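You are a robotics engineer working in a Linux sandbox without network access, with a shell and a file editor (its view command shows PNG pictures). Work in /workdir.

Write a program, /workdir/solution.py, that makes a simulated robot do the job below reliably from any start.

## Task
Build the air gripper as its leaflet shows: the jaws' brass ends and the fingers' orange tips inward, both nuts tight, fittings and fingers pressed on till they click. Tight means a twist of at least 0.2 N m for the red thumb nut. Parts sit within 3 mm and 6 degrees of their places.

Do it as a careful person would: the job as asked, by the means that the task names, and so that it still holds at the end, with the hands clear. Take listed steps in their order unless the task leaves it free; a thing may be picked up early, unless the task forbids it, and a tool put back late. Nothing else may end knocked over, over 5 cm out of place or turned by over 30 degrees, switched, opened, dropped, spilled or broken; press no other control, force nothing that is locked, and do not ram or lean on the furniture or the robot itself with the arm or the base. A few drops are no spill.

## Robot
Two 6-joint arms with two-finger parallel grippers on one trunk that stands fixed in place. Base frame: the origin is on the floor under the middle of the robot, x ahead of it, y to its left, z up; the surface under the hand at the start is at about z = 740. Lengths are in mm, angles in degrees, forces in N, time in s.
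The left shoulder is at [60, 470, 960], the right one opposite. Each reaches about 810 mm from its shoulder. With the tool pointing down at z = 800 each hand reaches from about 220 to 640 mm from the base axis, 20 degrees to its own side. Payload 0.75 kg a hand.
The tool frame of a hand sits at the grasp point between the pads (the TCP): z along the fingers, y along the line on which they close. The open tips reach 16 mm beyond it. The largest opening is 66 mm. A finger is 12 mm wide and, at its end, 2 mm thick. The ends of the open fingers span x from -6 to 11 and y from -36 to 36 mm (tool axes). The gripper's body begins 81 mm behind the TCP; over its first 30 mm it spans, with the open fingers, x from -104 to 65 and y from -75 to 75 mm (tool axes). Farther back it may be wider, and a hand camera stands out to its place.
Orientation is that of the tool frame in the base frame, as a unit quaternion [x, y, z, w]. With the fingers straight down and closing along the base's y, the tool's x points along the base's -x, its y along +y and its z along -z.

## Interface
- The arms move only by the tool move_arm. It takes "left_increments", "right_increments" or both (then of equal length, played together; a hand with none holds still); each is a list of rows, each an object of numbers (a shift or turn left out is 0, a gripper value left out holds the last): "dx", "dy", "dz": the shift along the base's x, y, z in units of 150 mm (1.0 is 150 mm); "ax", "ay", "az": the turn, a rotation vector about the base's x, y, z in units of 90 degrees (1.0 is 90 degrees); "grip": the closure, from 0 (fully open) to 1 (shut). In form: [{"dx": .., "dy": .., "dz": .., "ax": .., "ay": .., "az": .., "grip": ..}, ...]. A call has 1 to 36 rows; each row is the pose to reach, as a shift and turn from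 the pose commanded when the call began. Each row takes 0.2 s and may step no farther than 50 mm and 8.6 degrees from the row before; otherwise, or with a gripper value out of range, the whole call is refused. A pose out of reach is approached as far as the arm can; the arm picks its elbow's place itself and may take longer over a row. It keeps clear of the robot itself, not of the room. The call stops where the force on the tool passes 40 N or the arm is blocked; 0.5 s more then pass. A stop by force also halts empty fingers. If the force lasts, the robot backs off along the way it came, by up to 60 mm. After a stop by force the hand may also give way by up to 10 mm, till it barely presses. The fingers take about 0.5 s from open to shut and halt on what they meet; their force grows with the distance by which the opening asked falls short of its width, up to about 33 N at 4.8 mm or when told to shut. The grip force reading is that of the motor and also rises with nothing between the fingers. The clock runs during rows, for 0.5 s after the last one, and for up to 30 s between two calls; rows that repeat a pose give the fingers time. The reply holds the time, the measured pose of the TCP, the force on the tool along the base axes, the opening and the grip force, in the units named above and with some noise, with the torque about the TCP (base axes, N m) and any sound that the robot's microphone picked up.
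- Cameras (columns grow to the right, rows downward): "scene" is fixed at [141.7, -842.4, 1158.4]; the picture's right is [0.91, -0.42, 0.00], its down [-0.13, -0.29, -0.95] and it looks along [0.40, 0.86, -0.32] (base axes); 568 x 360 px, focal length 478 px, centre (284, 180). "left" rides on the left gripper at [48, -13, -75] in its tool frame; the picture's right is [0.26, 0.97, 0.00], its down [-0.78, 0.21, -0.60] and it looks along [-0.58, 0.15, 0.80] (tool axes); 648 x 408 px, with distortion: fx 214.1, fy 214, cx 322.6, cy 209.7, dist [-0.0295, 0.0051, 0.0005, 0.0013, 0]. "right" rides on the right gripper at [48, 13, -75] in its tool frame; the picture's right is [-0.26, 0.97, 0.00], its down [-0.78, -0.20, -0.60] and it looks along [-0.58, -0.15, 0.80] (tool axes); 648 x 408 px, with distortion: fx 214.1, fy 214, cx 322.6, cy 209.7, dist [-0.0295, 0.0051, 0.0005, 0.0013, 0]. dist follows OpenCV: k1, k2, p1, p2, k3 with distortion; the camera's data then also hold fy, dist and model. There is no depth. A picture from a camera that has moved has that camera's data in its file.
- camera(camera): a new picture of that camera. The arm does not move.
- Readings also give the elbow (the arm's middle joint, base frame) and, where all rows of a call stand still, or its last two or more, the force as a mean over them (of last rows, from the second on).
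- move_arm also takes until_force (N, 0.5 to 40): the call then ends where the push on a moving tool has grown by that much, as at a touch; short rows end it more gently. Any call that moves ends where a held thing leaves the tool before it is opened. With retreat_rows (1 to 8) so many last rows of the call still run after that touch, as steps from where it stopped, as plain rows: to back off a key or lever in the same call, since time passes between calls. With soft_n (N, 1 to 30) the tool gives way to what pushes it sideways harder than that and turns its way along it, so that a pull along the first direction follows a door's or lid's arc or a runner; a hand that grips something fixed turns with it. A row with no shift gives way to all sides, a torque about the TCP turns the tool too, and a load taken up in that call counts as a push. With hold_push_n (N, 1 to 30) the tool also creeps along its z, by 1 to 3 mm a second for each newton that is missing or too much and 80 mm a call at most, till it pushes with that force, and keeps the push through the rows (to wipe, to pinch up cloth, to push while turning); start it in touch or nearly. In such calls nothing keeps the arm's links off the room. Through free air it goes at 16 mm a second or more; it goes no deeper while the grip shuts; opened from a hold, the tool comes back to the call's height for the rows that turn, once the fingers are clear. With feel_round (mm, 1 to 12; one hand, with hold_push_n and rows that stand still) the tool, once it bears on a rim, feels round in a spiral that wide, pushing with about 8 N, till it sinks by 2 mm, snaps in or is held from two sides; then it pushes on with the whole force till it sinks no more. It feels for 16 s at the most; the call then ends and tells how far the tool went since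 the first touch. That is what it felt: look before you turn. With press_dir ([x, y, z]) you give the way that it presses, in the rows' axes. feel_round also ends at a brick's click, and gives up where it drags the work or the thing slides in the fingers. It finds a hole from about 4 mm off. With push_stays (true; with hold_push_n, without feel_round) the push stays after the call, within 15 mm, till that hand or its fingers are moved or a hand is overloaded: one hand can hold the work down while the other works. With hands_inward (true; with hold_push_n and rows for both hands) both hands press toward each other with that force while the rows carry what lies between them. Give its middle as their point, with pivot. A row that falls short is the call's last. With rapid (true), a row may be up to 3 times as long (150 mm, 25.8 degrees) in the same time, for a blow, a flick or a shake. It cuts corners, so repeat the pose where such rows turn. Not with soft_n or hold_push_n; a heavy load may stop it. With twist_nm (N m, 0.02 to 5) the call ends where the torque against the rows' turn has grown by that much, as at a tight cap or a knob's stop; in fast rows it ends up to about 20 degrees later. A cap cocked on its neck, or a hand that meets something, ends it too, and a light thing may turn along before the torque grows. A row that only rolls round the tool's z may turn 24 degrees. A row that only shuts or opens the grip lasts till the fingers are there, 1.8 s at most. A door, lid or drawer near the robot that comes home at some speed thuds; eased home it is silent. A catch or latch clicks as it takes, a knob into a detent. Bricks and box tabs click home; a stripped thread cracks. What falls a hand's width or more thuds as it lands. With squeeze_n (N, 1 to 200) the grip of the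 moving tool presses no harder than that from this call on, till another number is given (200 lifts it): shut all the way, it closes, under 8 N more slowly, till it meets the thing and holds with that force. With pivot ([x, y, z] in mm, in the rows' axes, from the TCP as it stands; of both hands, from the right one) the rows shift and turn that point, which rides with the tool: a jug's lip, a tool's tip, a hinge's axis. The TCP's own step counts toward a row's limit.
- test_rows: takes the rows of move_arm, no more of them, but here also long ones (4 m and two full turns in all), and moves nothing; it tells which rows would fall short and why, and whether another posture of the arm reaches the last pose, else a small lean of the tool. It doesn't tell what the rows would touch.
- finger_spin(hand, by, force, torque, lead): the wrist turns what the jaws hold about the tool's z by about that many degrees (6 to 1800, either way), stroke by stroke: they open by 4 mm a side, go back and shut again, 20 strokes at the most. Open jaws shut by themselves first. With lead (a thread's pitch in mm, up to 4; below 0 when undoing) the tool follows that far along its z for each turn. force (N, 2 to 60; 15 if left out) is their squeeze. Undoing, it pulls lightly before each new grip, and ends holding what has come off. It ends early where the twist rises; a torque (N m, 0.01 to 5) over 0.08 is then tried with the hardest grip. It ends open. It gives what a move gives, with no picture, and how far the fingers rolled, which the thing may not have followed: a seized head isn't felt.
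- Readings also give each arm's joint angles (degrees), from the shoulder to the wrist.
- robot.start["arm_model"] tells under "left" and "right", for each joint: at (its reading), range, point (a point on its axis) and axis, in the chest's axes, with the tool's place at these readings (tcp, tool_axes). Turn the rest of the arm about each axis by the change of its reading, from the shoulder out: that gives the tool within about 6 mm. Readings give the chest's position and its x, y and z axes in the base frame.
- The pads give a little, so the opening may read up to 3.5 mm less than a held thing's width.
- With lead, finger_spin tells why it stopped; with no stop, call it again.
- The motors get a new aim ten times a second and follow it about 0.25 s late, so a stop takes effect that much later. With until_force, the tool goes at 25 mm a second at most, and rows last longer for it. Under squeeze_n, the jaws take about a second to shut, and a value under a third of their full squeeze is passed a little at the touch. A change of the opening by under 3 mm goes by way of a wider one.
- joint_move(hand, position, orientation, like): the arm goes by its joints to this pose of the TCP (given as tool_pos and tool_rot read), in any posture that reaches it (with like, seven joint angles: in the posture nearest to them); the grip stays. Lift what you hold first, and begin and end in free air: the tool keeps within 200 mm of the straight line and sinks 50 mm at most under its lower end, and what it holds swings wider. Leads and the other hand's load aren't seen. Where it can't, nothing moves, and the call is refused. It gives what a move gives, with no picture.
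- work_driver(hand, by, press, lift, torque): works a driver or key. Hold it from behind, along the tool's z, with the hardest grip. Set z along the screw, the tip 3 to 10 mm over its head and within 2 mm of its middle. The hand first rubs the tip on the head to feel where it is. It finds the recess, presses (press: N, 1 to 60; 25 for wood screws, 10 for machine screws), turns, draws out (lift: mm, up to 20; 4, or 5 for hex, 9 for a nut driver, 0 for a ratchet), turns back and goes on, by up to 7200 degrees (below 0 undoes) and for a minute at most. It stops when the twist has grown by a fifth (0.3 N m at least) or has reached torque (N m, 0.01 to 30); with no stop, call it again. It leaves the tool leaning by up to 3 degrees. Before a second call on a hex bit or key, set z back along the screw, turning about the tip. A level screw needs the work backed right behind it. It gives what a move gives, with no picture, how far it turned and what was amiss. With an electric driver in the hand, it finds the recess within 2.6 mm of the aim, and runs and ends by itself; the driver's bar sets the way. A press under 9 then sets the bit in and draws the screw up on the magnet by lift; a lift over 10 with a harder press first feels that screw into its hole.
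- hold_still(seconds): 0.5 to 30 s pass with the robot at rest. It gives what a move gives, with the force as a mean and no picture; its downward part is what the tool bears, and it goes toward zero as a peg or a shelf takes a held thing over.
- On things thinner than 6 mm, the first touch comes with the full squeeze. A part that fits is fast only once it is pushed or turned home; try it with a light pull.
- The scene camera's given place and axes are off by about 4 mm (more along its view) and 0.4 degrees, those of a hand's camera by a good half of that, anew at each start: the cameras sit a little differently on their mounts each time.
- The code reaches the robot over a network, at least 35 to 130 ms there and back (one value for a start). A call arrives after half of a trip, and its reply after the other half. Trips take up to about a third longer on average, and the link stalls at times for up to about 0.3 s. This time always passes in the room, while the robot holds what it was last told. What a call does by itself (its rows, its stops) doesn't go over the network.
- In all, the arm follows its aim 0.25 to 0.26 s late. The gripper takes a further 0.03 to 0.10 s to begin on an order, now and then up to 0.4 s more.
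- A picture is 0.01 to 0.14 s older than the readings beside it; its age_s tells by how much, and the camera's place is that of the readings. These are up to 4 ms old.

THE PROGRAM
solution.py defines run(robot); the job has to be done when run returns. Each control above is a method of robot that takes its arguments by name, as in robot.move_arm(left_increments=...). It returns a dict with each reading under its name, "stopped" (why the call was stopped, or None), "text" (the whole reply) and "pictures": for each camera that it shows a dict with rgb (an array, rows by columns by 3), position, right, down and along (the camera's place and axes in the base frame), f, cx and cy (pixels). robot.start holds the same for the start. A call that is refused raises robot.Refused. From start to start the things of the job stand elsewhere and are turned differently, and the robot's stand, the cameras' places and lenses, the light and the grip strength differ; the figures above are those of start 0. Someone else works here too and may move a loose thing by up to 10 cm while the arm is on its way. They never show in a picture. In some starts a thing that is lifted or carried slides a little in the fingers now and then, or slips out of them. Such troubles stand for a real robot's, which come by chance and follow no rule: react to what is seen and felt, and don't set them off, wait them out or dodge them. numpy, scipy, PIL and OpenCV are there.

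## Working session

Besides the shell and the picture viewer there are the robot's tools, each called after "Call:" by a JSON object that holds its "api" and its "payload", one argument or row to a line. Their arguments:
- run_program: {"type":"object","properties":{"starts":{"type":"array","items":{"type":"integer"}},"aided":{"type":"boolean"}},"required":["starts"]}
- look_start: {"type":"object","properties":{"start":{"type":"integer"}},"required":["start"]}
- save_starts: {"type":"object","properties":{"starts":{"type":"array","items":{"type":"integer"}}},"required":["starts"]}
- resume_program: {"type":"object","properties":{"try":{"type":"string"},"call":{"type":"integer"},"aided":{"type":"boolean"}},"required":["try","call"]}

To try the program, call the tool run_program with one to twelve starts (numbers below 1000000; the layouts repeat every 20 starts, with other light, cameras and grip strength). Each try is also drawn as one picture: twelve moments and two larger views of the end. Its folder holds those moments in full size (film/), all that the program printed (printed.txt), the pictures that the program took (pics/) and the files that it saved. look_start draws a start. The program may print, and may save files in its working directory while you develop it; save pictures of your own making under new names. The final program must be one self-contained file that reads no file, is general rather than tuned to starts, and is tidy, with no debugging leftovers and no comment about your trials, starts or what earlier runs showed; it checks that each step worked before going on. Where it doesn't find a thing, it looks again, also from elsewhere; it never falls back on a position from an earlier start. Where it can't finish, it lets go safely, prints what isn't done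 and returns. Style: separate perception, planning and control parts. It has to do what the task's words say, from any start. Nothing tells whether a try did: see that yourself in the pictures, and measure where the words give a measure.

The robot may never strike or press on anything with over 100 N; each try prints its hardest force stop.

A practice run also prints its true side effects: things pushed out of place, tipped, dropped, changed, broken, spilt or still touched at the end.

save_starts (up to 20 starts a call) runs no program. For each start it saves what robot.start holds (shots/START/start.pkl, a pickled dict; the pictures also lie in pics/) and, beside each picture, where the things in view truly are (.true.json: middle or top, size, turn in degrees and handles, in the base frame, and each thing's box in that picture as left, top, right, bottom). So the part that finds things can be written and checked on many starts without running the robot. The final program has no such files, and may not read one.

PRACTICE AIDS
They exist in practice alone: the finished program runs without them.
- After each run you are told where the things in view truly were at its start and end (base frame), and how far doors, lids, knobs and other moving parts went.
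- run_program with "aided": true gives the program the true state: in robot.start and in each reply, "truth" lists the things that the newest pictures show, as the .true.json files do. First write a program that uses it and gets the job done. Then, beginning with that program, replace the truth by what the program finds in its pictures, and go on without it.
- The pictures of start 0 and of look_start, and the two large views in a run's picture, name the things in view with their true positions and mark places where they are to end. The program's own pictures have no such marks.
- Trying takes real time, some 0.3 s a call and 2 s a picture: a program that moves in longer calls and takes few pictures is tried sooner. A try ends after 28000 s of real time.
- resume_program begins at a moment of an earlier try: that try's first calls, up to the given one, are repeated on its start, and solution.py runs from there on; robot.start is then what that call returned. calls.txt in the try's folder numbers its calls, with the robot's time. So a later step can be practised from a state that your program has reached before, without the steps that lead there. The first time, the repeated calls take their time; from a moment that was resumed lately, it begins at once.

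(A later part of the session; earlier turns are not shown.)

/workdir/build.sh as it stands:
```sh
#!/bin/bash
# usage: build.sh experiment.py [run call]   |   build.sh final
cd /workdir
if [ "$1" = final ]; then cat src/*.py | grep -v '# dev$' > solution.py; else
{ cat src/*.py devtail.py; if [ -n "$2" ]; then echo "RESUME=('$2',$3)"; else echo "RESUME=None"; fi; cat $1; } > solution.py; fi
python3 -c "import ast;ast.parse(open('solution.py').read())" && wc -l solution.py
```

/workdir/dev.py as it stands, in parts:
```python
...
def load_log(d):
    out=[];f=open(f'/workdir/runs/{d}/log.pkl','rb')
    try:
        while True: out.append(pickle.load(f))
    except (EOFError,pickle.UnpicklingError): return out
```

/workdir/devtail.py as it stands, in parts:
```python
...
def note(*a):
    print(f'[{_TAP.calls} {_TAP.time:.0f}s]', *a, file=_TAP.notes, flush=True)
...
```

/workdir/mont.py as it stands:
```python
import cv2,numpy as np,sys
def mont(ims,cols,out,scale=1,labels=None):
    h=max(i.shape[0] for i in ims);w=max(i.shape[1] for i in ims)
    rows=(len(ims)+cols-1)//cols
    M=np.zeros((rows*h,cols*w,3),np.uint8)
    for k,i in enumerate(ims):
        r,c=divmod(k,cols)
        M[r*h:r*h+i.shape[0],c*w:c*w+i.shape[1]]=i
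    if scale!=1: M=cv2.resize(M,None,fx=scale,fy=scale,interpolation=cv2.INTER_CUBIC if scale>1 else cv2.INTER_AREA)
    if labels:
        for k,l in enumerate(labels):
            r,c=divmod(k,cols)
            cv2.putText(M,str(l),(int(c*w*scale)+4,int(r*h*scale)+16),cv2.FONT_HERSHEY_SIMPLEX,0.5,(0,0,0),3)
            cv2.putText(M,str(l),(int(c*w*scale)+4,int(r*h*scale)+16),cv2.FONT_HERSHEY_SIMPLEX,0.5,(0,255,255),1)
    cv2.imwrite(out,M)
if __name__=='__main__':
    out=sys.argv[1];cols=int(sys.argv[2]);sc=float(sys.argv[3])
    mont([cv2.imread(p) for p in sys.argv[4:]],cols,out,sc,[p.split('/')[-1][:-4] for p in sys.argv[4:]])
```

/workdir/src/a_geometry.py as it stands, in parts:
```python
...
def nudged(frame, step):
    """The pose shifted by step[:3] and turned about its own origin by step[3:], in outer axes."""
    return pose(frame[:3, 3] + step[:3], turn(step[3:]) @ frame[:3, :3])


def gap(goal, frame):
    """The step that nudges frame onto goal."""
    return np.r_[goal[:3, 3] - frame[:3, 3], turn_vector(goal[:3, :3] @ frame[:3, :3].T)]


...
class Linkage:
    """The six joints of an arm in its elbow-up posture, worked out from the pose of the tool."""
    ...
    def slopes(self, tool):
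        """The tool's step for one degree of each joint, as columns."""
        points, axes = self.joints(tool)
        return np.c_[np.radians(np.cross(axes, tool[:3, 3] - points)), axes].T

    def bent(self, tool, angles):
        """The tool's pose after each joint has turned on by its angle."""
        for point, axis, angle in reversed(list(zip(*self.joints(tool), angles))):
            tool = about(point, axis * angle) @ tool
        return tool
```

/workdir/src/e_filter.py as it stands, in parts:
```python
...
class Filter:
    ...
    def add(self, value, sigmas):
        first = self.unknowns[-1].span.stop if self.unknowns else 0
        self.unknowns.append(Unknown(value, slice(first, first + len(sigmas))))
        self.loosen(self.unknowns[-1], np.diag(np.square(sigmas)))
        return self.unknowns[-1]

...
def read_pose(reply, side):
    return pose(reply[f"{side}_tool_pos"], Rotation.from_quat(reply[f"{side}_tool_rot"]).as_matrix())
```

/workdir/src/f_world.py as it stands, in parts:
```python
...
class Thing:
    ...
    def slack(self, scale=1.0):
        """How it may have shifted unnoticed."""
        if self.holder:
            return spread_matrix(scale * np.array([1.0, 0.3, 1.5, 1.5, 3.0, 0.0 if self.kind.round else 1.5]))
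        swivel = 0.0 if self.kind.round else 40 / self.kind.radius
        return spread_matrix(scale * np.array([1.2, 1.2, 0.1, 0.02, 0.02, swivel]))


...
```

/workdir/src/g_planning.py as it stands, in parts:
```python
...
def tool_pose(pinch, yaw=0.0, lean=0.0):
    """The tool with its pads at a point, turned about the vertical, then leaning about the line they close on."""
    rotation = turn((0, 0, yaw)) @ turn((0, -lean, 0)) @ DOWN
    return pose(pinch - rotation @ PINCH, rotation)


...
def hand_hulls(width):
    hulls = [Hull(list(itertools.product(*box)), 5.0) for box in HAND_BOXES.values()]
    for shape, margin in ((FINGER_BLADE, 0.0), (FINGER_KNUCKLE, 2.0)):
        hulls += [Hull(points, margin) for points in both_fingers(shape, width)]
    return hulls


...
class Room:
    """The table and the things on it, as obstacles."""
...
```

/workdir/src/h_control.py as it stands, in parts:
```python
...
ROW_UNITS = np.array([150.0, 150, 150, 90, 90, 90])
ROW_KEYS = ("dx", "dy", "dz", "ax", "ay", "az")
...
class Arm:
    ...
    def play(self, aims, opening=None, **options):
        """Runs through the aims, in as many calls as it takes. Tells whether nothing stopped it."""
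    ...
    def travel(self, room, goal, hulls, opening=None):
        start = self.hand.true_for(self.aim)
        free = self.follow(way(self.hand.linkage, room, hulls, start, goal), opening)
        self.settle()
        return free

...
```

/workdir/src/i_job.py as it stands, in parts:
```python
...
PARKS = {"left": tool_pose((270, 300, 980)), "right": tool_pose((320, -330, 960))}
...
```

View /workdir/runs/007_start0/film.png

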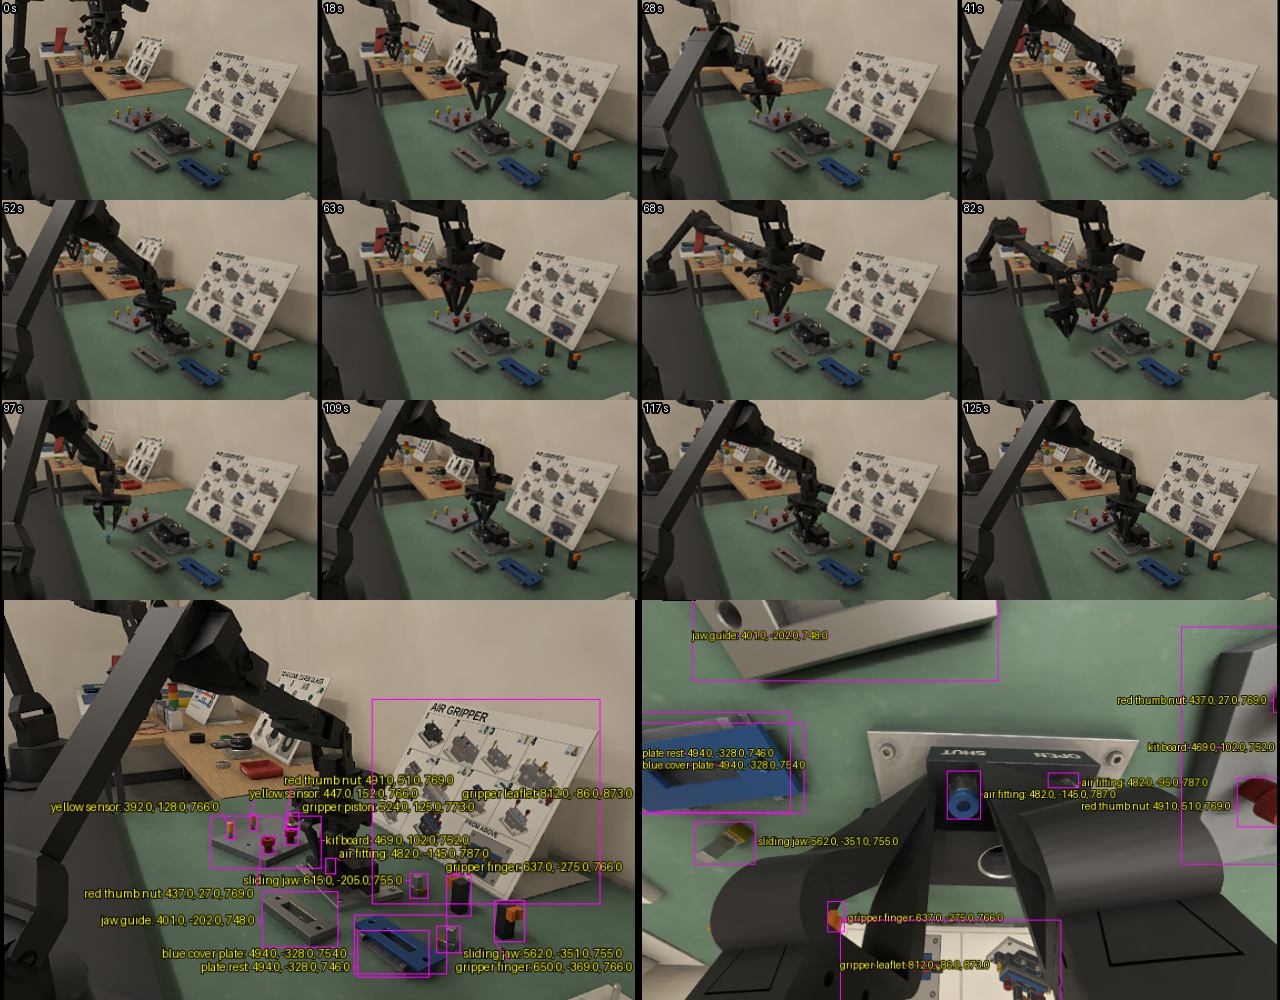

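```bash
cd /workdir && cat > t7.py <<'E'
from dev import *
def joint_table(run,verbose=True):
    L=load_log(run);st=L[0][2];out=[]
    cmd={s:read_pose(st,s) for s in('left','right')};lk={s:Linkage(st,s) for s in cmd};prev={s:cmd[s] for s in cmd}
    for e in L[1:]:
        name,kw,r=e[:3]
        if name!='move_arm': continue
        for s in cmd:
            rows=kw.get(s+'_increments')
            if not rows: continue
            steps=[np.array([row.get(k,0) for k in ROW_KEYS])*ROW_UNITS for row in rows]
            path=[cmd[s]]+[nudged(cmd[s],x) for x in steps];cmd[s]=path[-1];rd=read_pose(r,s);J=lk[s].slopes(rd)
            dq=np.linalg.solve(J,gap(cmd[s],rd));mv=np.linalg.solve(J,gap(cmd[s],path[max(0,len(path)-6)]));tot=np.linalg.solve(J,gap(rd,prev[s]));prev[s]=rd
            out.append((s,dq,mv,tot,rd))
            if verbose: print(e[3] if len(e)>3 else '',s[0],len(rows),'cmd-read',gap(cmd[s],rd)[:3].round(1),'dq',dq.round(2),'last cmd',mv.round(1),'F',r[s+'_ft_force'],'PUSH' if 'hold_push_n' in kw else '')
    return out
if __name__=='__main__': joint_table(sys.argv[1])
E
python3 t7.py 007_start0
```

```text
1 r 8 cmd-read [ 0.5  0.4 -5.4] dq [ 0.19  0.59  0.47 -0.26 -0.8   0.61] last cmd [-12.1  -2.6  13.1   0.2 -10.7 -12.1] F [2.2, 1.3, 3.0] 
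2 l 6 cmd-read [ 0.3  0.5 -5.5] dq [ 0.1   0.59  0.08 -0.1  -0.1   0.12] last cmd [ 4.  10.4 -4.4 -0.1 -6.8  3.8] F [1.0, -2.1, 4.2] 
4 l 10 cmd-read [ 0.9  1.4 -6.2] dq [ 0.1   0.64  0.62  0.34 -0.7   0.01] last cmd [ 3.4 -9.7 10.4  0.7 -1.   3.2] F [2.5, -2.4, 3.5] 
5 r 9 cmd-read [ 0.6 -0.2 -3.7] dq [-0.03  0.63 -0.35 -0.1   0.28 -0.01] last cmd [  3.   16.2 -21.5  -0.1   5.4   3.1] F [2.4, 2.2, 4.3] 
7 r 8 cmd-read [ 0.5 -1.1 -4.3] dq [ 0.1   0.62  0.04 -0.57 -0.13  0.25] last cmd [-8.9 -5.3 10.  -0.4 -4.1 -9. ] F [1.7, 0.5, 3.5] 
9 r 13 cmd-read [ 1.6  1.2 -1.5] dq [ 0.24  1.18 -2.1  -1.1   1.26  0.47] last cmd [  3.5  21.2 -32.9  -1.3   8.2  -4.3] F [2.9, 3.2, 4.0] 
11 r 5 cmd-read [4.7 3.8 4.3] dq [ 0.19  1.29 -3.31 -1.27  1.52  0.89] last cmd [-0.1  3.2 -3.  -0.1  0.3 -0.2] F [-10.5, -15.1, 2.0] 
13 r 4 cmd-read [5.5 3.6 4.6] dq [ 0.1   0.82 -2.32 -1.21  0.5   0.94] last cmd [-0.1  2.  -1.1 -0.2 -1.7  0.4] F [-10.4, -15.8, 3.0] 
15 r 1 cmd-read [4.4 4.3 4.3] dq [ 0.11  0.93 -2.49 -0.81  0.64  0.54] last cmd [-0. -0. -0.  0. -0. -0.] F [-9.3, -13.8, 2.1] 
17 r 6 cmd-read [ 5.7  6.9 26.4] dq [ 0.14 -1.51 -1.59 -0.77  0.58  0.29] last cmd [-0.  -2.8 -1.8  0.1  4.6 -0.2] F [-0.2, 0.0, -4.4] 
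19 r 10 cmd-read [1.6 2.1 0.7] dq [ 0.35  0.45 -0.93 -1.11  0.54  1.16] last cmd [-6.4 -3.4 10.1 -1.9 -6.1  5. ] F [3.0, 3.0, 2.7] 
21 r 6 cmd-read [2.5 3.5 0.5] dq [ 0.24  0.61 -1.19 -0.54  0.38  0.42] last cmd [-0.1  1.3  0.9  0.8 -1.2 -0.9] F [-6.1, -6.4, 1.5] 
23 r 4 cmd-read [5.3 3.3 1.8] dq [ 0.07  0.61 -1.4  -0.73  0.18  0.56] last cmd [-0.2  1.1 -0.3  0.5 -0.9 -0.8] F [-6.5, -4.4, 1.7] 
25 r 6 cmd-read [ 4.4  1.8 -2.8] dq [-0.    0.97 -1.19 -0.66 -0.01  0.46] last cmd [-0.2  1.5 -0.1 -0.1 -1.6  0. ] F [-5.9, -5.7, 7.8] 
27 r 8 cmd-read [2.2 0.5 1.3] dq [ 0.12  0.47 -1.28 -0.82  1.32  0.77] last cmd [ 0. -0. -0. -0. -0. -0.] F [-16.5, -14.0, 22.8] PUSH
29 r 1 cmd-read [2.2 0.5 1.3] dq [ 0.12  0.47 -1.28 -0.82  1.32  0.77] last cmd [ 0. -0. -0. -0. -0. -0.] F [-15.6, -12.8, 23.2] 
30 r 1 cmd-read [2.6 0.1 1.2] dq [ 0.09  0.51 -1.35 -0.96  1.4   0.82] last cmd [ 0. -0. -0. -0. -0. -0.] F [3.2, 2.9, -0.3] 
31 r 9 cmd-read [ 7.1  5.5 35.3] dq [ 0.16 -2.89 -1.71 -0.67  2.63  0.48] last cmd [-0.  -2.4 -0.6  0.2  3.  -0.3] F [0.1, -0.4, -5.3] 
33 r 13 cmd-read [ 0.6 -1.  10.9] dq [-0.03 -0.21 -1.97 -0.3   2.96  0.36] last cmd [-4.4 -6.3  6.4 -0.1  3.2  1.7] F [1.5, 1.1, 3.6] 
34 l 12 cmd-read [ 0.7 -2.5 -3. ] dq [-0.44  0.73 -0.75  0.94 -0.01 -0.53] last cmd [ -0.5  16.2 -20.7   0.1   3.6   7. ] F [-0.5, -0.2, 2.9] 
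36 l 6 cmd-read [-0.1 -1.4 -3.9] dq [-0.47  0.58 -0.28  1.19 -0.22 -0.97] last cmd [-1.   0.8  1.8  1.1 -3.4 -1.9] F [2.3, -1.8, 3.0] 
38 l 6 cmd-read [ 0.7 -1.4 -3.7] dq [-0.46  0.8  -0.78  1.34  0.19 -1.4 ] last cmd [-0.   1.7  0.2  0.2 -1.7 -0.4] F [-0.2, -1.2, 4.1] 
40 l 1 cmd-read [ 0.4 -1.8 -3. ] dq [-0.47  0.71 -0.74  1.21  0.19 -1.2 ] last cmd [ 0. -0. -0. -0.  0.  0.] F [-3.1, 3.2, 4.3] 
42 l 6 cmd-read [ 6.1 -7.3 20. ] dq [-0.44 -1.39 -1.25  1.03  0.44 -0.97] last cmd [ 0.  -3.5 -1.1 -0.   4.6  0.1] F [0.3, -1.4, -6.0] 
44 l 12 cmd-read [ 0.5 -1.  -3.7] dq [-0.24  0.79 -0.8   0.75  0.23 -0.66] last cmd [-2.5  5.6 -2.6 -0.2 -2.9  0.2] F [1.5, -2.7, 3.9] 
46 l 6 cmd-read [ 2.4 -1.1 -1.2] dq [-0.11  0.86 -1.45  0.87  0.85 -0.54] last cmd [ 0.4  1.2  1.3 -0.9 -2.7  0.8] F [1.0, -3.8, 2.7] 
48 l 5 cmd-read [ 3.5 -3.4 -2.5] dq [-0.11  1.17 -1.8   0.89  0.32 -0.42] last cmd [ 0.1  1.8 -0.6 -0.  -1.1  0.3] F [-6.6, 14.2, 6.5] 
50 l 1 cmd-read [ 2.7 -3.7  1.5] dq [-0.19  0.62 -1.51  0.86  0.41 -0.58] last cmd [ 0. -0.  0. -0.  0. -0.] F [-0.1, 0.6, 1.5] 
51 l 9 cmd-read [ 5.3 -8.6 21.2] dq [-0.2  -1.32 -1.49  0.96  0.44 -0.9 ] last cmd [ 0.  -2.1 -0.6  0.   2.7 -0. ] F [-0.6, -0.4, -4.7] 
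53 l 15 cmd-read [ 0.1  0.9 -5.9] dq [-0.15  0.5   0.7   0.46 -0.69 -0.69] last cmd [ 9.4 -9.4  7.2  0.2  2.9 -5.2] F [2.1, -3.2, 3.1] 
54 r 13 cmd-read [ 1.5  3.3 14.2] dq [ 0.41 -0.91 -1.34 -0.95  1.95  0.83] last cmd [  3.3  12.7 -13.9  -0.1   1.1  -5.8] F [-0.7, -3.8, 2.9] 
56 r 5 cmd-read [-0.4  1.7 12.7] dq [ 0.52 -1.24 -0.41 -1.04  1.4   0.73] last cmd [ 0.8  1.3  1.  -0.4 -2.9  0.2] F [1.5, 0.8, 3.2] 
58 r 6 cmd-read [-1.   1.8 12.2] dq [ 0.62 -1.01 -0.76 -1.21  2.05  0.95] last cmd [ 0.1  1.6  0.8 -0.1 -2.4 -0. ] F [2.1, 1.7, 2.2] 
60 r 1 cmd-read [ 0.3  1.2 12.8] dq [ 0.34 -0.99 -0.93 -0.84  2.3   0.81] last cmd [-0. -0. -0. -0. -0. -0.] F [0.8, 2.1, 4.1] 
62 r 6 cmd-read [ 4.5  7.9 31.4] dq [ 0.35 -2.71 -1.78 -0.82  2.66  0.68] last cmd [-0.  -3.8 -1.1  0.   4.9 -0. ] F [0.0, 0.1, -5.2] 
64 r 10 cmd-read [ 1.2  1.  13.6] dq [ 0.14 -0.38 -2.   -0.36  2.7   0.22] last cmd [-5.   5.  -6.9  0.1  2.3  6.4] F [2.3, 1.0, 3.0] 
66 r 4 cmd-read [ 2.8  0.4 14.7] dq [-0.07 -0.59 -1.86 -0.24  2.49 -0.2 ] last cmd [-0.7  1.7 -0.3  1.  -1.9 -0.9] F [-2.6, -1.7, 2.7] 
68 r 3 cmd-read [ 2.5  0.4 15.8] dq [ 0.06 -0.75 -1.79 -0.52  2.64  0.3 ] last cmd [-0.2  0.3  1.   0.2 -2.  -0.6] F [3.3, 2.6, 2.4] 
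70 r 6 cmd-read [-0.1  0.7 11. ] dq [ 0.25 -0.4  -1.49 -0.53  2.57  0.6 ] last cmd [ 0.1  1.2  0.6 -0.3 -1.7  0.4] F [0.1, 0.0, 5.3] 
72 r 8 cmd-read [-2.7 -0.5 18.7] dq [ 0.16 -1.21 -1.51 -0.1   4.1   0.35] last cmd [ 0. -0. -0. -0.  0. -0.] F [-3.4, -3.5, 20.3] PUSH
74 r 1 cmd-read [-2.7 -0.5 18.7] dq [ 0.16 -1.21 -1.51 -0.1   4.1   0.35] last cmd [ 0. -0. -0. -0.  0. -0.] F [-3.5, -3.3, 21.7] 
75 r 1 cmd-read [-1.6 -3.6 18.6] dq [-0.03 -1.07 -1.79 -0.54  4.72  0.47] last cmd [ 0. -0. -0. -0.  0. -0.] F [-0.4, 0.3, 20.4] 
76 r 9 cmd-read [ 7.8  4.  54.2] dq [ 0.01 -4.35 -2.85 -0.51  5.37  0.53] last cmd [-0.  -2.1 -0.8 -0.   2.9  0. ] F [1.7, 0.9, -5.3] 
```

```bash
cd /workdir && cat > t8.py <<'E'
from dev import *
def table(run):
    L=load_log(run);st=L[0][2];out=[]
    cmd={s:read_pose(st,s) for s in('left','right')};lk={s:Linkage(st,s) for s in cmd};prev=dict(cmd);bad=set()
    for s in cmd:
        J=lk[s].slopes(cmd[s]);print(s,'start tau',(-(J[:3].T@np.array(st[s+'_ft_force']))/1000*57.3-J[3:].T@np.array(st[s+'_torque'])).round(2))
    for e in L[1:]:
        name,kw,r=e[:3]
        if name!='move_arm': continue
        for s in cmd:
            rows=kw.get(s+'_increments')
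            if not rows: continue
            steps=[np.array([row.get(k,0) for k in ROW_KEYS])*ROW_UNITS for row in rows]
            path=[cmd[s]]+[nudged(cmd[s],x) for x in steps];cmd[s]=path[-1];rd=read_pose(r,s);J=lk[s].slopes(rd)
            if 'hold_push_n' in kw or r['stopped']: bad.add(s)
            dq=np.linalg.solve(lk[s].slopes(nudged(rd,gap(cmd[s],rd)/2)),gap(cmd[s],rd))
            tau=-(J[:3].T@np.array(r[s+'_ft_force']))/1000*57.3-J[3:].T@np.array(r[s+'_torque'])
            tot=np.linalg.solve(J,gap(rd,prev[s]));prev[s]=rd
            print(s[0],'X' if s in bad else ' ','dq',dq.round(2),'tau',tau.round(2),'moved',tot.round(1),'slack',round(lk[s].slack(cmd[s])))
table(sys.argv[1])
E
python3 t8.py 007_start0; python3 t8.py 005_start1 | head -40
```

```text
left start tau [-0.22  0.29  0.1  -0.06 -0.07 -0.01]
right start tau [-0.36 -0.17 -0.21 -0.21 -0.07  0.01]
r   dq [ 0.19  0.6   0.46 -0.26 -0.8   0.61] tau [-0.09  0.63  1.39  0.05  0.3   0.06] moved [-29.9  -9.   26.8   0.8 -18.7 -30.4] slack 240
l   dq [ 0.1   0.59  0.07 -0.1  -0.1   0.12] tau [0.35 1.95 1.62 0.04 0.27 0.01] moved [ 5.2 13.2 -7.1 -0.  -7.7  5. ] slack 78
l   dq [ 0.1   0.65  0.61  0.35 -0.7  -0.  ] tau [0.07 0.66 1.78 0.08 0.51 0.04] moved [ 14.  -43.9  31.4   2.3  10.9  14.1] slack 250
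r   dq [-0.03  0.64 -0.35 -0.1   0.28 -0.01] tau [-0.01  2.02  1.91 -0.07  0.46  0.03] moved [  9.1  46.9 -70.8  -0.3  23.9   9.8] slack 78
r   dq [ 0.1   0.62  0.04 -0.57 -0.13  0.25] tau [ 0.15  1.15  1.28 -0.03  0.11 -0.04] moved [-22.2 -15.5  20.7  -0.7  -3.7 -22.3] slack 180
r   dq [ 0.24  1.22 -2.18 -1.09  1.3   0.45] tau [ 0.43  2.99  2.25  0.02  0.83 -0.07] moved [  16.2  105.8 -181.1    3.    56.1  -38.6] slack 17
r   dq [ 0.19  1.42 -3.55 -1.25  1.64  0.84] tau [-0.08 -1.86 -3.99 -0.16 -3.43 -0.09] moved [-0.   3.1 -2.   0.   0.1 -0.6] slack 14
r   dq [ 0.1   0.9  -2.46 -1.21  0.57  0.92] tau [ 0.16 -1.61 -3.85 -0.08 -3.5  -0.02] moved [ 0.   2.6 -2.3 -0.3 -0.6  0.4] slack 13
r   dq [ 0.11  1.01 -2.64 -0.8   0.71  0.52] tau [ 0.06 -1.71 -3.53 -0.08 -3.07 -0.01] moved [-0.  -0.1  0.2 -0.4 -0.1  0.4] slack 13
r   dq [ 0.14 -1.2  -2.17 -0.77  0.84  0.25] tau [-0.11 -2.65 -1.35 -0.07 -0.04 -0.01] moved [-0.  -0.8 -3.4  0.1  5.8 -0.1] slack 10
r   dq [ 0.35  0.45 -0.94 -1.1   0.56  1.15] tau [-0.08  1.83  2.04 -0.06  0.77 -0.09] moved [-15.9 -15.7  20.3  -3.1  -5.    9.1] slack 91
r   dq [ 0.24  0.61 -1.2  -0.54  0.39  0.41] tau [ 0.43 -0.15 -2.2   0.04 -1.41  0.01] moved [-0.   1.4  1.3  0.4 -1.3 -0.2] slack 94
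r   dq [ 0.07  0.62 -1.41 -0.72  0.18  0.55] tau [-0.5  -0.41 -2.28 -0.19 -1.62 -0.02] moved [-0.   1.1 -0.1  0.7 -0.7 -0.9] slack 94
r   dq [-0.    0.97 -1.21 -0.66  0.    0.46] tau [ 0.22  2.95 -0.46  0.12 -1.31  0.04] moved [-0.2  1.5 -0.3 -0.2 -1.8  0.2] slack 94
r X dq [ 0.12  0.48 -1.29 -0.8   1.33  0.74] tau [-0.09  9.09 -0.44 -0.05 -3.15 -0.04] moved [-0.1  0.5  0.1  0.2 -1.3 -0.3] slack 94
r X dq [ 0.12  0.48 -1.29 -0.8   1.33  0.74] tau [-0.27  9.63  0.27 -0.05 -2.76 -0.04] moved [ 0. -0. -0. -0. -0. -0.] slack 94
r X dq [ 0.09  0.52 -1.36 -0.93  1.41  0.79] tau [-0.04  0.33  1.18  0.07  0.6   0.02] moved [ 0.  -0.   0.1  0.1 -0.1 -0.1] slack 94
r X dq [ 0.16 -2.63 -2.12 -0.64  2.79  0.41] tau [ 0.23 -2.79 -1.53 -0.12 -0.1  -0.07] moved [-0.1 -0.8 -0.8  0.2  4.1 -0.3] slack 90
r X dq [-0.03 -0.17 -2.   -0.29  2.95  0.34] tau [-0.04  0.86  1.34 -0.05  0.14 -0.04] moved [-26.4 -45.3  17.1   3.2  43.7   1. ] slack 233
l   dq [-0.44  0.73 -0.77  0.94  0.01 -0.53] tau [ 0.23  1.45  0.65  0.07 -0.14  0.03] moved [  -1.5   77.1 -112.7   -2.3   31.2   42.6] slack 56
l   dq [-0.47  0.59 -0.3   1.19 -0.21 -0.98] tau [-0.17  2.01  1.65 -0.02  0.48  0.04] moved [-1.1  1.1  1.6  1.1 -3.8 -1.9] slack 62
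l   dq [-0.46  0.81 -0.81  1.34  0.21 -1.39] tau [0.53 2.24 1.23 0.19 0.03 0.03] moved [-0.   1.9  0.7  0.1 -2.5 -0.1] slack 62
l   dq [-0.47  0.72 -0.76  1.21  0.21 -1.19] tau [-0.17  1.76 -0.04  0.07 -0.64  0.05] moved [ 0.   0.1 -0.   0.1  0.  -0.2] slack 62
l   dq [-0.44 -1.28 -1.42  1.04  0.5  -0.94] tau [ 0.51 -2.96 -1.19  0.19  0.35 -0.04] moved [-0.  -2.1 -0.8  0.1  5.2 -0. ] slack 60
l   dq [-0.24  0.8  -0.82  0.75  0.24 -0.66] tau [-0.07  2.55  1.85 -0.1   0.48 -0.04] moved [-19.5  17.7 -36.5  -0.9  17.1   3.5] slack 34
l   dq [-0.11  0.87 -1.48  0.87  0.87 -0.53] tau [ 0.46  2.12  1.83  0.02  0.69 -0.02] moved [ 0.3  1.3  2.2 -1.1 -3.9  0.8] slack 38
l   dq [-0.11  1.19 -1.84  0.89  0.34 -0.41] tau [-0.19  0.69 -2.93 -0.05 -3.14  0.  ] moved [ 0.1  1.5 -0.2 -0.  -0.6  0.1] slack 37
l   dq [-0.19  0.64 -1.54  0.86  0.43 -0.57] tau [-0.11  0.58  0.09 -0.12 -0.27 -0.01] moved [ 0.1  0.6 -0.3  0.  -0.1  0.2] slack 37
l   dq [-0.2  -1.17 -1.74  0.97  0.54 -0.88] tau [ 0.44 -2.5  -1.17  0.12  0.17 -0.02] moved [ 0.  -1.8 -1.2 -0.1  4.9  0.3] slack 35
l   dq [-0.15  0.52  0.69  0.46 -0.69 -0.69] tau [0.31 0.52 1.71 0.23 0.56 0.01] moved [ 50.1 -56.6  11.7  -1.3  45.8  -7.4] slack 251
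r X dq [ 0.41 -0.86 -1.43 -0.94  1.98  0.79] tau [ 0.72  0.72 -0.66  0.26 -0.92  0.01] moved [ 16.9  57.6 -76.3  -0.   19.1 -42.3] slack 96
r X dq [ 0.51 -1.2  -0.47 -1.02  1.43  0.7 ] tau [0.4  1.62 1.11 0.11 0.06 0.02] moved [ 0.7  1.5  0.2 -0.4 -2.4  0.3] slack 100
r X dq [ 0.62 -0.97 -0.82 -1.18  2.08  0.9 ] tau [0.4  1.37 1.28 0.22 0.3  0.03] moved [ 0.   1.6  1.5 -0.  -3.6 -0.2] slack 104
r X dq [ 0.33 -0.95 -0.99 -0.82  2.33  0.77] tau [-0.16  2.23  1.61 -0.17  0.21 -0.06] moved [ 0.3 -0.   0.2 -0.4 -0.2  0.1] slack 104
r X dq [ 0.35 -2.49 -2.13 -0.82  2.79  0.63] tau [-0.07 -2.31 -1.06  0.04  0.28  0.03] moved [-0.  -2.7 -0.7  0.1  5.6  0. ] slack 99
r X dq [ 0.14 -0.32 -2.1  -0.36  2.74  0.2 ] tau [0.32 1.69 1.36 0.04 0.27 0.01] moved [-18.8  12.4 -31.3   0.4  18.   26.5] slack 58
r X dq [-0.07 -0.52 -1.98 -0.23  2.54 -0.21] tau [-0.11  0.82 -0.39  0.03 -0.84 -0.01] moved [-0.5  1.8 -0.3  0.8 -1.7 -0.4] slack 58
r X dq [ 0.06 -0.68 -1.91 -0.51  2.68  0.27] tau [-0.07  1.66  1.73 -0.02  0.61  0.02] moved [-0.3  0.3  1.   0.5 -2.1 -1.1] slack 61
r X dq [ 0.25 -0.35 -1.56 -0.52  2.6   0.58] tau [ 0.05  2.67  1.31 -0.04 -0.17 -0.02] moved [-0.   0.9  0.5 -0.4 -2.1  0.2] slack 63
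r X dq [ 0.16 -1.12 -1.66 -0.09  4.16  0.34] tau [ 0.41  9.73  3.65  0.17 -1.38 -0.  ] moved [ 0.1  0.8  0.1 -0.4 -1.6  0.2] slack 63
r X dq [ 0.16 -1.12 -1.66 -0.09  4.16  0.34] tau [ 0.3  10.53  4.09  0.16 -1.33 -0.01] moved [ 0. -0. -0. -0.  0. -0.] slack 63
r X dq [-0.03 -0.96 -1.94 -0.51  4.77  0.43] tau [-0.2  10.51  5.15  0.01 -0.45 -0.06] moved [ 0.2 -0.2  0.3  0.4 -0.6 -0.1] slack 63
r X dq [ 0.01 -3.64 -4.09 -0.5   5.9   0.47] tau [ 0.15 -2.3  -0.62  0.06  0.64  0.01] moved [-0.  -0.4 -0.5 -0.   4.6 -0. ] slack 57Traceback (most recent call last):
  File "/workdir/t8.py", line 20, in <module>
    table(sys.argv[1])
    ~~~~~^^^^^^^^^^^^^
  File "/workdir/t8.py", line 4, in table
    cmd={s:read_pose(st,s) for s in('left','right')};lk={s:Linkage(st,s) for s in cmd};prev=dict(cmd);bad=set()
           ~~~~~~~~~^^^^^^
  File "/workdir/src/e_filter.py", line 135, in read_pose
    return pose(reply[f"{side}_tool_pos"], Rotation.from_quat(reply[f"{side}_tool_rot"]).as_matrix())
                ~~~~~^^^^^^^^^^^^^^^^^^^^
TypeError: tuple indices must be integers or slices, not str
```

```bash
cd /workdir && cat > ex.py <<'E'
def _experiment(job, plan):
    np.set_printoptions(precision=2)
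    job.parked={'left','right'}
    L,R=job.arms['left'],job.arms['right'];room=Room([])
    R.travel(room,PARKS['right'],hand_hulls(66))
    for arm,spots in ((L,[((420,90,900),0,0),((330,-50,900),-30,5),None]),(R,[((400,-330,900),0,0),((525,-120,900),40,0),((640,-300,900),20,20)])):
        for sp in spots:
            if sp is None: arm.travel(room,PARKS['left'],hand_hulls(66));continue
            arm.travel(room,tool_pose(*sp),hand_hulls(66));lk=arm.hand.linkage;base=arm.aim;last=np.zeros(6)
            sg=np.array([1,1,1,1,-1,1])
            for k,(a,n) in enumerate(((2,6),(-2,12),(2,12),(-2,4),(2,4))):
                q=a*sg;j0=np.array(arm.reply[arm.side+'_joint angles']);r0=arm.hand.read
                arm.play([lk.bent(base,last+(q-last)*(i+1)/n) for i in range(n)])
                dq=np.linalg.solve(lk.slopes(base),gap(arm.hand.read,r0));dj=np.delete(np.array(arm.reply[arm.side+'_joint angles'])-j0,2)
                if k: note(arm.side,sp[0],n,'lost',(4-np.abs(dq)),'by joints',4-np.abs(dj),arm.force)
                last=q
E
./build.sh ex.py
```

```text
1801 solution.py
```

Call:
{"api": "run_program", "payload": {
  "starts": [0,21,42]
}}

```text
start 0: the program ran to its end; ended at 70 s after 32 calls; force stops 0; side effects: none; picture: runs/008_start0/film.png
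truly, at the start (base frame, mm): gripper piston middle [534.0, 123.0, 773.0], turned 113.0 degrees; jaw guide middle [401.0, -202.0, 748.0], turned -78.0 degrees; blue cover plate middle [494.0, -328.0, 754.0], turned -81.0 degrees; sliding jaw middle [615.0, -205.0, 755.0], turned 96.0 degrees; yellow sensor middle [402.0, 127.0, 766.0], turned 113.0 degrees; sliding jaw middle [562.0, -351.0, 755.0], turned -63.0 degrees; yellow sensor middle [458.0, 150.0, 766.0], turned 113.0 degrees; gripper finger middle [637.0, -275.0, 766.0], turned -85.0 degrees; air fitting middle [424.0, 76.0, 761.0], turned 113.0 degrees; red thumb nut middle [445.0, 26.0, 769.0], turned 113.0 degrees; gripper finger middle [650.0, -369.0, 766.0], turned 85.0 degrees; air fitting middle [479.0, 100.0, 761.0], turned 113.0 degrees; red thumb nut middle [500.0, 49.0, 769.0], turned 113.0 degrees; kit board middle [479.0, 100.0, 752.0], turned -67.0 degrees; plate rest middle [494.0, -328.0, 746.0], turned -81.0 degrees
truly, at the end (base frame, mm): gripper piston middle [534.0, 123.0, 773.0], turned 113.0 degrees; jaw guide middle [401.0, -202.0, 748.0], turned -78.0 degrees; blue cover plate middle [494.0, -328.0, 754.0], turned -81.0 degrees; sliding jaw middle [615.0, -205.0, 755.0], turned 96.0 degrees; yellow sensor middle [402.0, 127.0, 766.0], turned 113.0 degrees; sliding jaw middle [562.0, -351.0, 755.0], turned -63.0 degrees; yellow sensor middle [458.0, 150.0, 766.0], turned 113.0 degrees; gripper finger middle [637.0, -275.0, 766.0], turned -85.0 degrees; air fitting middle [424.0, 76.0, 761.0], turned 113.0 degrees; red thumb nut middle [445.0, 26.0, 769.0], turned 113.0 degrees; gripper finger middle [650.0, -369.0, 766.0], turned 85.0 degrees; air fitting middle [479.0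, 100.0, 761.0], turned 113.0 degrees; red thumb nut middle [500.0, 49.0, 769.0], turned 113.0 degrees; plate rest middle [494.0, -328.0, 746.0], turned -81.0 degrees; gripper leaflet middle [812.0, -86.0, 873.0], turned -90.0 degrees; locating dowel middle [648.0, -537.0, 761.0], turned -90.0 degrees

start 21: the program ran to its end; ended at 70 s after 32 calls; force stops 1, the hardest at 40 N; side effects: none; picture: runs/008_start21/film.png
truly, at the start (base frame, mm): gripper piston middle [487.0, 112.0, 773.0], turned 88.0 degrees; jaw guide middle [395.0, -315.0, 748.0], turned -56.0 degrees; blue cover plate middle [535.0, -372.0, 754.0], turned -84.0 degrees; sliding jaw middle [624.0, -133.0, 755.0], turned 93.0 degrees; yellow sensor middle [369.0, 171.0, 766.0], turned 88.0 degrees; sliding jaw middle [604.0, -301.0, 755.0], turned -66.0 degrees; yellow sensor middle [429.0, 169.0, 766.0], turned 88.0 degrees; gripper finger middle [677.0, -223.0, 766.0], turned -88.0 degrees; air fitting middle [367.0, 116.0, 761.0], turned 88.0 degrees; red thumb nut middle [366.0, 61.0, 769.0], turned 88.0 degrees; gripper finger middle [743.0, -336.0, 766.0], turned 94.0 degrees; air fitting middle [427.0, 114.0, 761.0], turned 88.0 degrees; red thumb nut middle [425.0, 59.0, 769.0], turned 88.0 degrees; kit board middle [427.0, 114.0, 752.0], turned -92.0 degrees; steel shaft middle [480.0, -659.0, 760.0], turned -90.0 degrees; steel shaft middle [480.0, -627.0, 760.0], turned -90.0 degrees
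truly, at the end (base frame, mm): gripper piston middle [487.0, 112.0, 773.0], turned 88.0 degrees; jaw guide middle [395.0, -315.0, 748.0], turned -56.0 degrees; sliding jaw middle [624.0, -133.0, 755.0], turned 93.0 degrees; yellow sensor middle [369.0, 171.0, 766.0], turned 88.0 degrees; sliding jaw middle [604.0, -301.0, 755.0], turned -66.0 degrees; yellow sensor middle [429.0, 169.0, 766.0], turned 88.0 degrees; gripper finger middle [677.0, -223.0, 766.0], turned -88.0 degrees; air fitting middle [367.0, 116.0, 761.0], turned 88.0 degrees; red thumb nut middle [366.0, 61.0, 769.0], turned 88.0 degrees; gripper finger middle [743.0, -336.0, 766.0], turned 94.0 degrees; air fitting middle [427.0, 114.0, 761.0], turned 88.0 degrees; red thumb nut middle [425.0, 59.0, 769.0], turned 88.0 degrees; plate rest middle [535.0, -372.0, 746.0], turned -84.0 degrees; gripper leaflet middle [809.0, -73.0, 873.0], turned -91.0 degrees; peg board middle [620.0, -595.0, 751.0], turned -90.0 degrees; kit board middle [427.0, 114.0, 752.0], turned -92.0 degrees

start 42: the program ran to its end; ended at 69 s after 32 calls; force stops 0; side effects: none; picture: runs/008_start42/film.png
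truly, at the start (base frame, mm): gripper piston middle [487.0, 100.0, 773.0], turned 123.0 degrees; jaw guide middle [377.0, -335.0, 748.0], turned -122.0 degrees; blue cover plate middle [524.0, -309.0, 754.0], turned -86.0 degrees; sliding jaw middle [656.0, -170.0, 755.0], turned 105.0 degrees; yellow sensor middle [357.0, 80.0, 766.0], turned 123.0 degrees; sliding jaw middle [600.0, -383.0, 755.0], turned -123.0 degrees; yellow sensor middle [407.0, 113.0, 766.0], turned 123.0 degrees; gripper finger middle [602.0, -258.0, 766.0], turned -104.0 degrees; air fitting middle [387.0, 34.0, 761.0], turned 123.0 degrees; red thumb nut middle [417.0, -12.0, 769.0], turned 123.0 degrees; gripper finger middle [554.0, -412.0, 766.0], turned 99.0 degrees; air fitting middle [437.0, 67.0, 761.0], turned 123.0 degrees; red thumb nut middle [467.0, 21.0, 769.0], turned 123.0 degrees; kit board middle [437.0, 67.0, 752.0], turned -57.0 degrees; plate rest middle [524.0, -309.0, 746.0], turned -86.0 degrees
truly, at the end (base frame, mm): gripper piston middle [487.0, 100.0, 773.0], turned 123.0 degrees; jaw guide middle [377.0, -335.0, 748.0], turned -122.0 degrees; blue cover plate middle [524.0, -309.0, 754.0], turned -86.0 degrees; sliding jaw middle [656.0, -170.0, 755.0], turned 105.0 degrees; yellow sensor middle [357.0, 80.0, 766.0], turned 123.0 degrees; sliding jaw middle [600.0, -383.0, 755.0], turned -123.0 degrees; yellow sensor middle [407.0, 113.0, 766.0], turned 123.0 degrees; gripper finger middle [602.0, -258.0, 766.0], turned -104.0 degrees; air fitting middle [387.0, 34.0, 761.0], turned 123.0 degrees; red thumb nut middle [417.0, -12.0, 769.0], turned 123.0 degrees; gripper finger middle [554.0, -412.0, 766.0], turned 99.0 degrees; air fitting middle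 [437.0, 67.0, 761.0], turned 123.0 degrees; red thumb nut middle [467.0, 21.0, 769.0], turned 123.0 degrees; plate rest middle [524.0, -309.0, 746.0], turned -86.0 degrees; gripper leaflet middle [816.0, -117.0, 873.0], turned -90.0 degrees; steel shaft middle [480.0, -531.0, 760.0], turned -90.0 degrees
```

```bash
cd /workdir && for d in runs/008_*; do echo $d; cut -d']' -f2- $d/notes.txt; done
```

```text
runs/008_start0
 left (420, 90, 900) 12 lost [0.16 2.12 0.6  0.88 0.18 0.04] by joints [0.2 1.9 0.9 0.7 0.3 0.3] [ 0.9 -0.3 -5.5]
 left (420, 90, 900) 12 lost [ 0.08  2.25  0.23  0.96 -0.15 -0.17] by joints [0.1 1.9 0.8 0.8 0.1 0. ] [ 1.  -1.6  3.7]
 left (420, 90, 900) 4 lost [ 0.03  2.17  0.27  0.64 -0.01  0.07] by joints [0.1 1.8 0.8 0.5 0.2 0.1] [ 4.2 -4.4 -3.5]
 left (420, 90, 900) 4 lost [0.02 2.   0.77 0.55 0.4  0.41] by joints [0.1 1.7 1.1 0.3 0.5 0.5] [ 2.1 -0.8  3.9]
 left (330, -50, 900) 12 lost [ 0.27  2.73 -0.62  0.43 -0.7   0.48] by joints [ 0.3  2.3  0.2  0.4 -0.3  0.3] [ 0.9 -0.5 -4.6]
 left (330, -50, 900) 12 lost [ 0.23  2.78 -1.47  0.47 -1.03  0.32] by joints [ 0.3  2.4 -0.8  0.3 -0.7  0.3] [-6.8 13.   0. ]
 left (330, -50, 900) 4 lost [ 0.07  2.31 -0.88  0.67 -0.76 -0.21] by joints [ 0.1  1.9 -0.2  0.4 -0.4 -0.1] [-0.7 -0.1 -5.1]
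 left (330, -50, 900) 4 lost [-0.    3.12 -1.86  0.71 -1.66 -0.24] by joints [ 0.   2.5 -0.8  0.5 -1.  -0.1] [-1.6  2.6  2.1]
 right (400, -330, 900) 12 lost [ 0.18  1.58  0.45  0.91 -0.04 -0.61] by joints [ 0.3  1.5  0.5  0.6 -0.1 -0.3] [ 0.   1.1 -5. ]
 right (400, -330, 900) 12 lost [ 0.26  1.63  0.48  0.79  0.01 -0.36] by joints [ 0.4  1.5  0.5  0.6  0.  -0.1] [1.8 0.6 2.4]
 right (400, -330, 900) 4 lost [ 0.18  1.6   0.48  0.73  0.08 -0.06] by joints [0.2 1.5 0.5 0.7 0.1 0.1] [ 0.1  0.4 -5. ]
 right (400, -330, 900) 4 lost [0.2  1.46 0.66 0.58 0.43 0.02] by joints [0.2 1.4 0.7 0.5 0.4 0.2] [2.6 0.5 3.5]
 right (525, -120, 900) 12 lost [ 0.18  3.6  -3.77  0.85 -1.75 -0.25] by joints [ 0.2  1.3  0.9  0.7  0.6 -0.1] [10.9  8.3 -1.3]
 right (525, -120, 900) 12 lost [ 0.24  3.   -3.13  0.72 -1.27 -0.11] by joints [ 0.2  0.9  1.1  0.7  0.7 -0.1] [-12.2 -10.4  -1.6]
 right (525, -120, 900) 4 lost [ 0.23  3.33 -4.77  0.62 -2.26  0.23] by joints [ 0.2  1.8 -1.6  0.6 -0.7  0.2] [-2.4 -1.8 -2.1]
 right (525, -120, 900) 4 lost [ 0.06  2.86 -8.4   0.55 -4.21  0.46] by joints [ 0.1  2.7 -3.5  0.3 -1.7  0.5] [-12.5 -10.3  -1.3]
 right (640, -300, 900) 12 lost [ 0.43  2.35 -0.3   0.28 -0.4   0.63] by joints [ 0.4  2.3 -0.1  0.3 -0.4  0.7] [ 0.4 -1.  -5.1]
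 right (640, -300, 900) 12 lost [0.28 1.93 0.71 0.58 0.43 0.34] by joints [0.2 1.9 0.8 0.6 0.4 0.3] [1.2 0.3 3.1]
 right (640, -300, 900) 4 lost [0.16 2.09 0.47 0.49 0.22 0.37] by joints [0.1 2.  0.5 0.5 0.2 0.3] [ 1.   0.1 -5.1]
 right (640, -300, 900) 4 lost [ 0.11  2.37 -0.1   0.5  -0.28  0.45] by joints [ 0.1  2.2  0.1  0.4 -0.2  0.5] [1.9 1.1 3.5]
 END real 79 cpu 2
runs/008_start21
 left (420, 90, 900) 12 lost [ 0.36  2.13  0.09  0.46 -0.07  0.22] by joints [0.4 1.9 0.4 0.3 0.  0.3] [ 1.6 -1.4 -4.4]
 left (420, 90, 900) 12 lost [ 0.27  2.13  0.08  0.46 -0.08  0.59] by joints [0.4 1.9 0.5 0.3 0.1 0.7] [ 1.2 -1.2  3.2]
 left (420, 90, 900) 4 lost [0.1  2.01 0.23 0.47 0.12 0.42] by joints [0.2 1.9 0.6 0.3 0.1 0.6] [ 0.9 -0.5 -5. ]
 left (420, 90, 900) 4 lost [0.   2.06 0.14 0.8  0.06 0.27] by joints [0.1 1.9 0.4 0.6 0.1 0.5] [ 0.9 -1.7  4.1]
 left (330, -50, 900) 12 lost [ 0.25  2.46 -0.76  0.47 -0.31  0.08] by joints [ 0.2  2.1 -0.1  0.4  0.   0.2] [ 10.4 -20.6   0.8]
 left (330, -50, 900) 12 lost [ 0.25  2.52 -0.9   0.55 -0.47 -0.02] by joints [ 0.2  2.2 -0.4  0.4 -0.3  0.2] [ 0.8 -2.8  3.4]
 left (330, -50, 900) 4 lost [ 0.34  2.62 -0.45  0.29 -0.15  0.15] by joints [0.3 2.3 0.1 0.2 0.1 0.3] [ 1.5 -3.1 -4.3]
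 left (330, -50, 900) 4 lost [ 0.19  2.77 -0.88  0.29 -0.42  0.38] by joints [ 0.2  2.5 -0.3  0.3 -0.2  0.5] [-1.4  1.9  1.9]
 right (400, -330, 900) 12 lost [0.28 1.6  0.58 0.34 0.18 0.29] by joints [0.3 1.5 0.7 0.3 0.2 0.5] [ 1.2  0.7 -6.4]
 right (400, -330, 900) 12 lost [0.27 1.71 0.43 0.68 0.01 0.01] by joints [0.3 1.6 0.6 0.6 0.1 0.2] [ 0.6 -0.6  3.4]
 right (400, -330, 900) 4 lost [ 0.33  1.65  0.34  0.51 -0.08  0.27] by joints [ 0.3  1.6  0.4  0.4 -0.1  0.4] [ 0.   0.6 -5.6]
 right (400, -330, 900) 4 lost [ 0.32  1.69  0.31  0.51 -0.07  0.6 ] by joints [ 0.3  1.6  0.3  0.5 -0.1  0.6] [ 1.8 -1.1  4. ]
    !! move_arm stopped in row 10 (right hand): the force on the tool passed its limit at 40 N (the readings are from after the stop); the commanded pose is now the measured one stops so far: 1, the hardest at 40 N
 right (525, -120, 900) 12 lost [ 1.61  3.48 -1.47  1.64 -0.94  1.87] by joints [1.6 2.8 2.  1.6 0.8 2. ] [2.1 2.  2. ]
    !! move_arm  stops so far: 1, the hardest at 40 N
 right (525, -120, 900) 12 lost [ 1.38  2.57 -2.03  1.37 -1.27  1.33] by joints [1.4 4.  1.  1.4 0.2 1.4] [-10.   -8.5   0.6]
    !! move_arm  stops so far: 1, the hardest at 40 N
 right (525, -120, 900) 4 lost [0.23 0.43 0.59 0.29 0.21 0.29] by joints [0.2 0.1 1.4 0.3 0.6 0.3] [-6.4 -4.1 -1.5]
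    !! move_arm  stops so far: 1, the hardest at 40 N
 right (525, -120, 900) 4 lost [ 0.12  1.03 -1.31  0.45 -0.8   0.2 ] by joints [ 0.1 -0.3  1.4  0.3  0.7  0.3] [6.1 4.6 2.2]
    !! move_arm  stops so far: 1, the hardest at 40 N
    !! move_arm  stops so far: 1, the hardest at 40 N
    !! move_arm  stops so far: 1, the hardest at 40 N
 right (640, -300, 900) 12 lost [ 0.02  2.32 -0.19  0.79 -0.2  -0.32] by joints [ 0.1  2.3 -0.2  0.7 -0.3 -0.2] [ 3.8  1.6 -4.6]
    !! move_arm  stops so far: 1, the hardest at 40 N
 right (640, -300, 900) 12 lost [ 0.19  2.19 -0.12  0.52 -0.03  0.29] by joints [ 0.2  2.3 -0.2  0.5 -0.2  0.4] [-3.1 -1.5  2.3]
    !! move_arm  stops so far: 1, the hardest at 40 N
 right (640, -300, 900) 4 lost [ 0.24  2.36 -0.41  0.09 -0.33  0.63] by joints [ 0.2  2.4 -0.4  0.1 -0.3  0.7] [ 0.8  0.  -5.1]
    !! move_arm  stops so far: 1, the hardest at 40 N
 right (640, -300, 900) 4 lost [ 0.05  2.26 -0.23  0.31 -0.23  0.24] by joints [ 0.1  2.2 -0.1  0.3 -0.1  0.4] [-4.6 -0.9  1. ]
 END real 79 cpu 2
runs/008_start42
 left (420, 90, 900) 12 lost [0.21 2.09 0.33 0.71 0.35 0.14] by joints [0.3 1.8 0.7 0.7 0.5 0.1] [ 0.5 -0.1 -6. ]
 left (420, 90, 900) 12 lost [0.27 2.03 0.49 0.54 0.46 0.23] by joints [0.3 1.8 0.8 0.5 0.6 0.3] [ 1.1 -2.4  3.4]
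 left (420, 90, 900) 4 lost [ 0.04  2.18  0.35  0.62  0.07 -0.01] by joints [0.1 1.9 0.6 0.5 0.2 0.2] [-0.1 -0.4 -4.4]
 left (420, 90, 900) 4 lost [-0.15  1.98  0.57  0.87  0.16 -0.13] by joints [-0.1  1.8  0.8  0.7  0.2  0. ] [ 2.4 -2.6  4.1]
 left (330, -50, 900) 12 lost [ 0.23  2.75 -1.28  0.43 -0.69  0.15] by joints [ 0.3  2.6 -1.1  0.5 -0.7  0.1] [-0.5  0.7 -5.7]
 left (330, -50, 900) 12 lost [ 0.2   2.94 -1.3   0.5  -0.76  0.24] by joints [ 0.2  2.8 -1.2  0.4 -0.9  0.2] [ 2.4 -3.   3.4]
 left (330, -50, 900) 4 lost [ 0.14  2.79 -1.36  0.43 -0.88  0.08] by joints [ 0.1  2.4 -0.6  0.4 -0.5  0.1] [  6.4 -14.9   1.7]
 left (330, -50, 900) 4 lost [-0.15  2.23 -0.22  0.7  -0.09 -0.11] by joints [-0.2  2.   0.3  0.7  0.2 -0. ] [ 0.9 -3.3  2.7]
 right (400, -330, 900) 12 lost [0.15 1.68 0.54 0.58 0.17 0.34] by joints [0.1 1.5 0.6 0.6 0.2 0.5] [ 0.1  0.1 -6.3]
 right (400, -330, 900) 12 lost [0.32 1.42 0.82 0.43 0.5  0.57] by joints [0.3 1.3 0.9 0.4 0.4 0.8] [2.1 0.8 3.1]
 right (400, -330, 900) 4 lost [0.14 1.29 0.97 0.48 0.42 0.25] by joints [0.1 1.2 1.1 0.5 0.4 0.4] [-0.1  0.9 -6.2]
 right (400, -330, 900) 4 lost [ 0.06  1.51  0.89  0.58  0.34 -0.1 ] by joints [0.1 1.4 1.  0.6 0.3 0. ] [1.6 1.  3.7]
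 right (525, -120, 900) 12 lost [ 0.09  2.36 -2.88  0.83 -1.42  0.15] by joints [ 0.1  3.5 -5.2  0.7 -2.6  0. ] [-3.3 -2.6 -1.1]
 right (525, -120, 900) 12 lost [ 0.26  2.72 -3.87  0.35 -2.06  0.27] by joints [ 0.2  3.8 -6.   0.4 -3.2  0.1] [5.5 4.2 3.6]
 right (525, -120, 900) 4 lost [ 0.08  3.22 -4.18  0.34 -2.24  0.43] by joints [ 0.1  3.9 -5.6  0.3 -3.   0.2] [-3.1 -1.7 -3. ]
 right (525, -120, 900) 4 lost [-0.21  3.03 -4.    0.7  -2.27  0.19] by joints [-0.2  3.4 -4.8  0.6 -2.6 -0.1] [-13.7 -10.8  -1.3]
 right (640, -300, 900) 12 lost [ 0.23  2.66 -0.55  0.37 -0.58  0.26] by joints [ 0.2  2.6 -0.5  0.3 -0.5  0.4] [ 3.5  0.3 -4.7]
 right (640, -300, 900) 12 lost [ 0.13  2.78 -0.73  0.57 -0.75 -0.02] by joints [ 0.1  2.7 -0.7  0.6 -0.8 -0.1] [ 2.5 -0.2  3.3]
 right (640, -300, 900) 4 lost [-0.06  2.36 -0.01  0.69 -0.1  -0.03] by joints [ 0.   2.3  0.1  0.7 -0.1 -0.1] [-0.6  0.3 -5.6]
 right (640, -300, 900) 4 lost [-0.1   2.26  0.03  0.57 -0.17 -0.02] by joints [-0.1  2.2  0.1  0.6 -0.1  0.1] [2.1 1.5 3.6]
 END real 79 cpu 2
```

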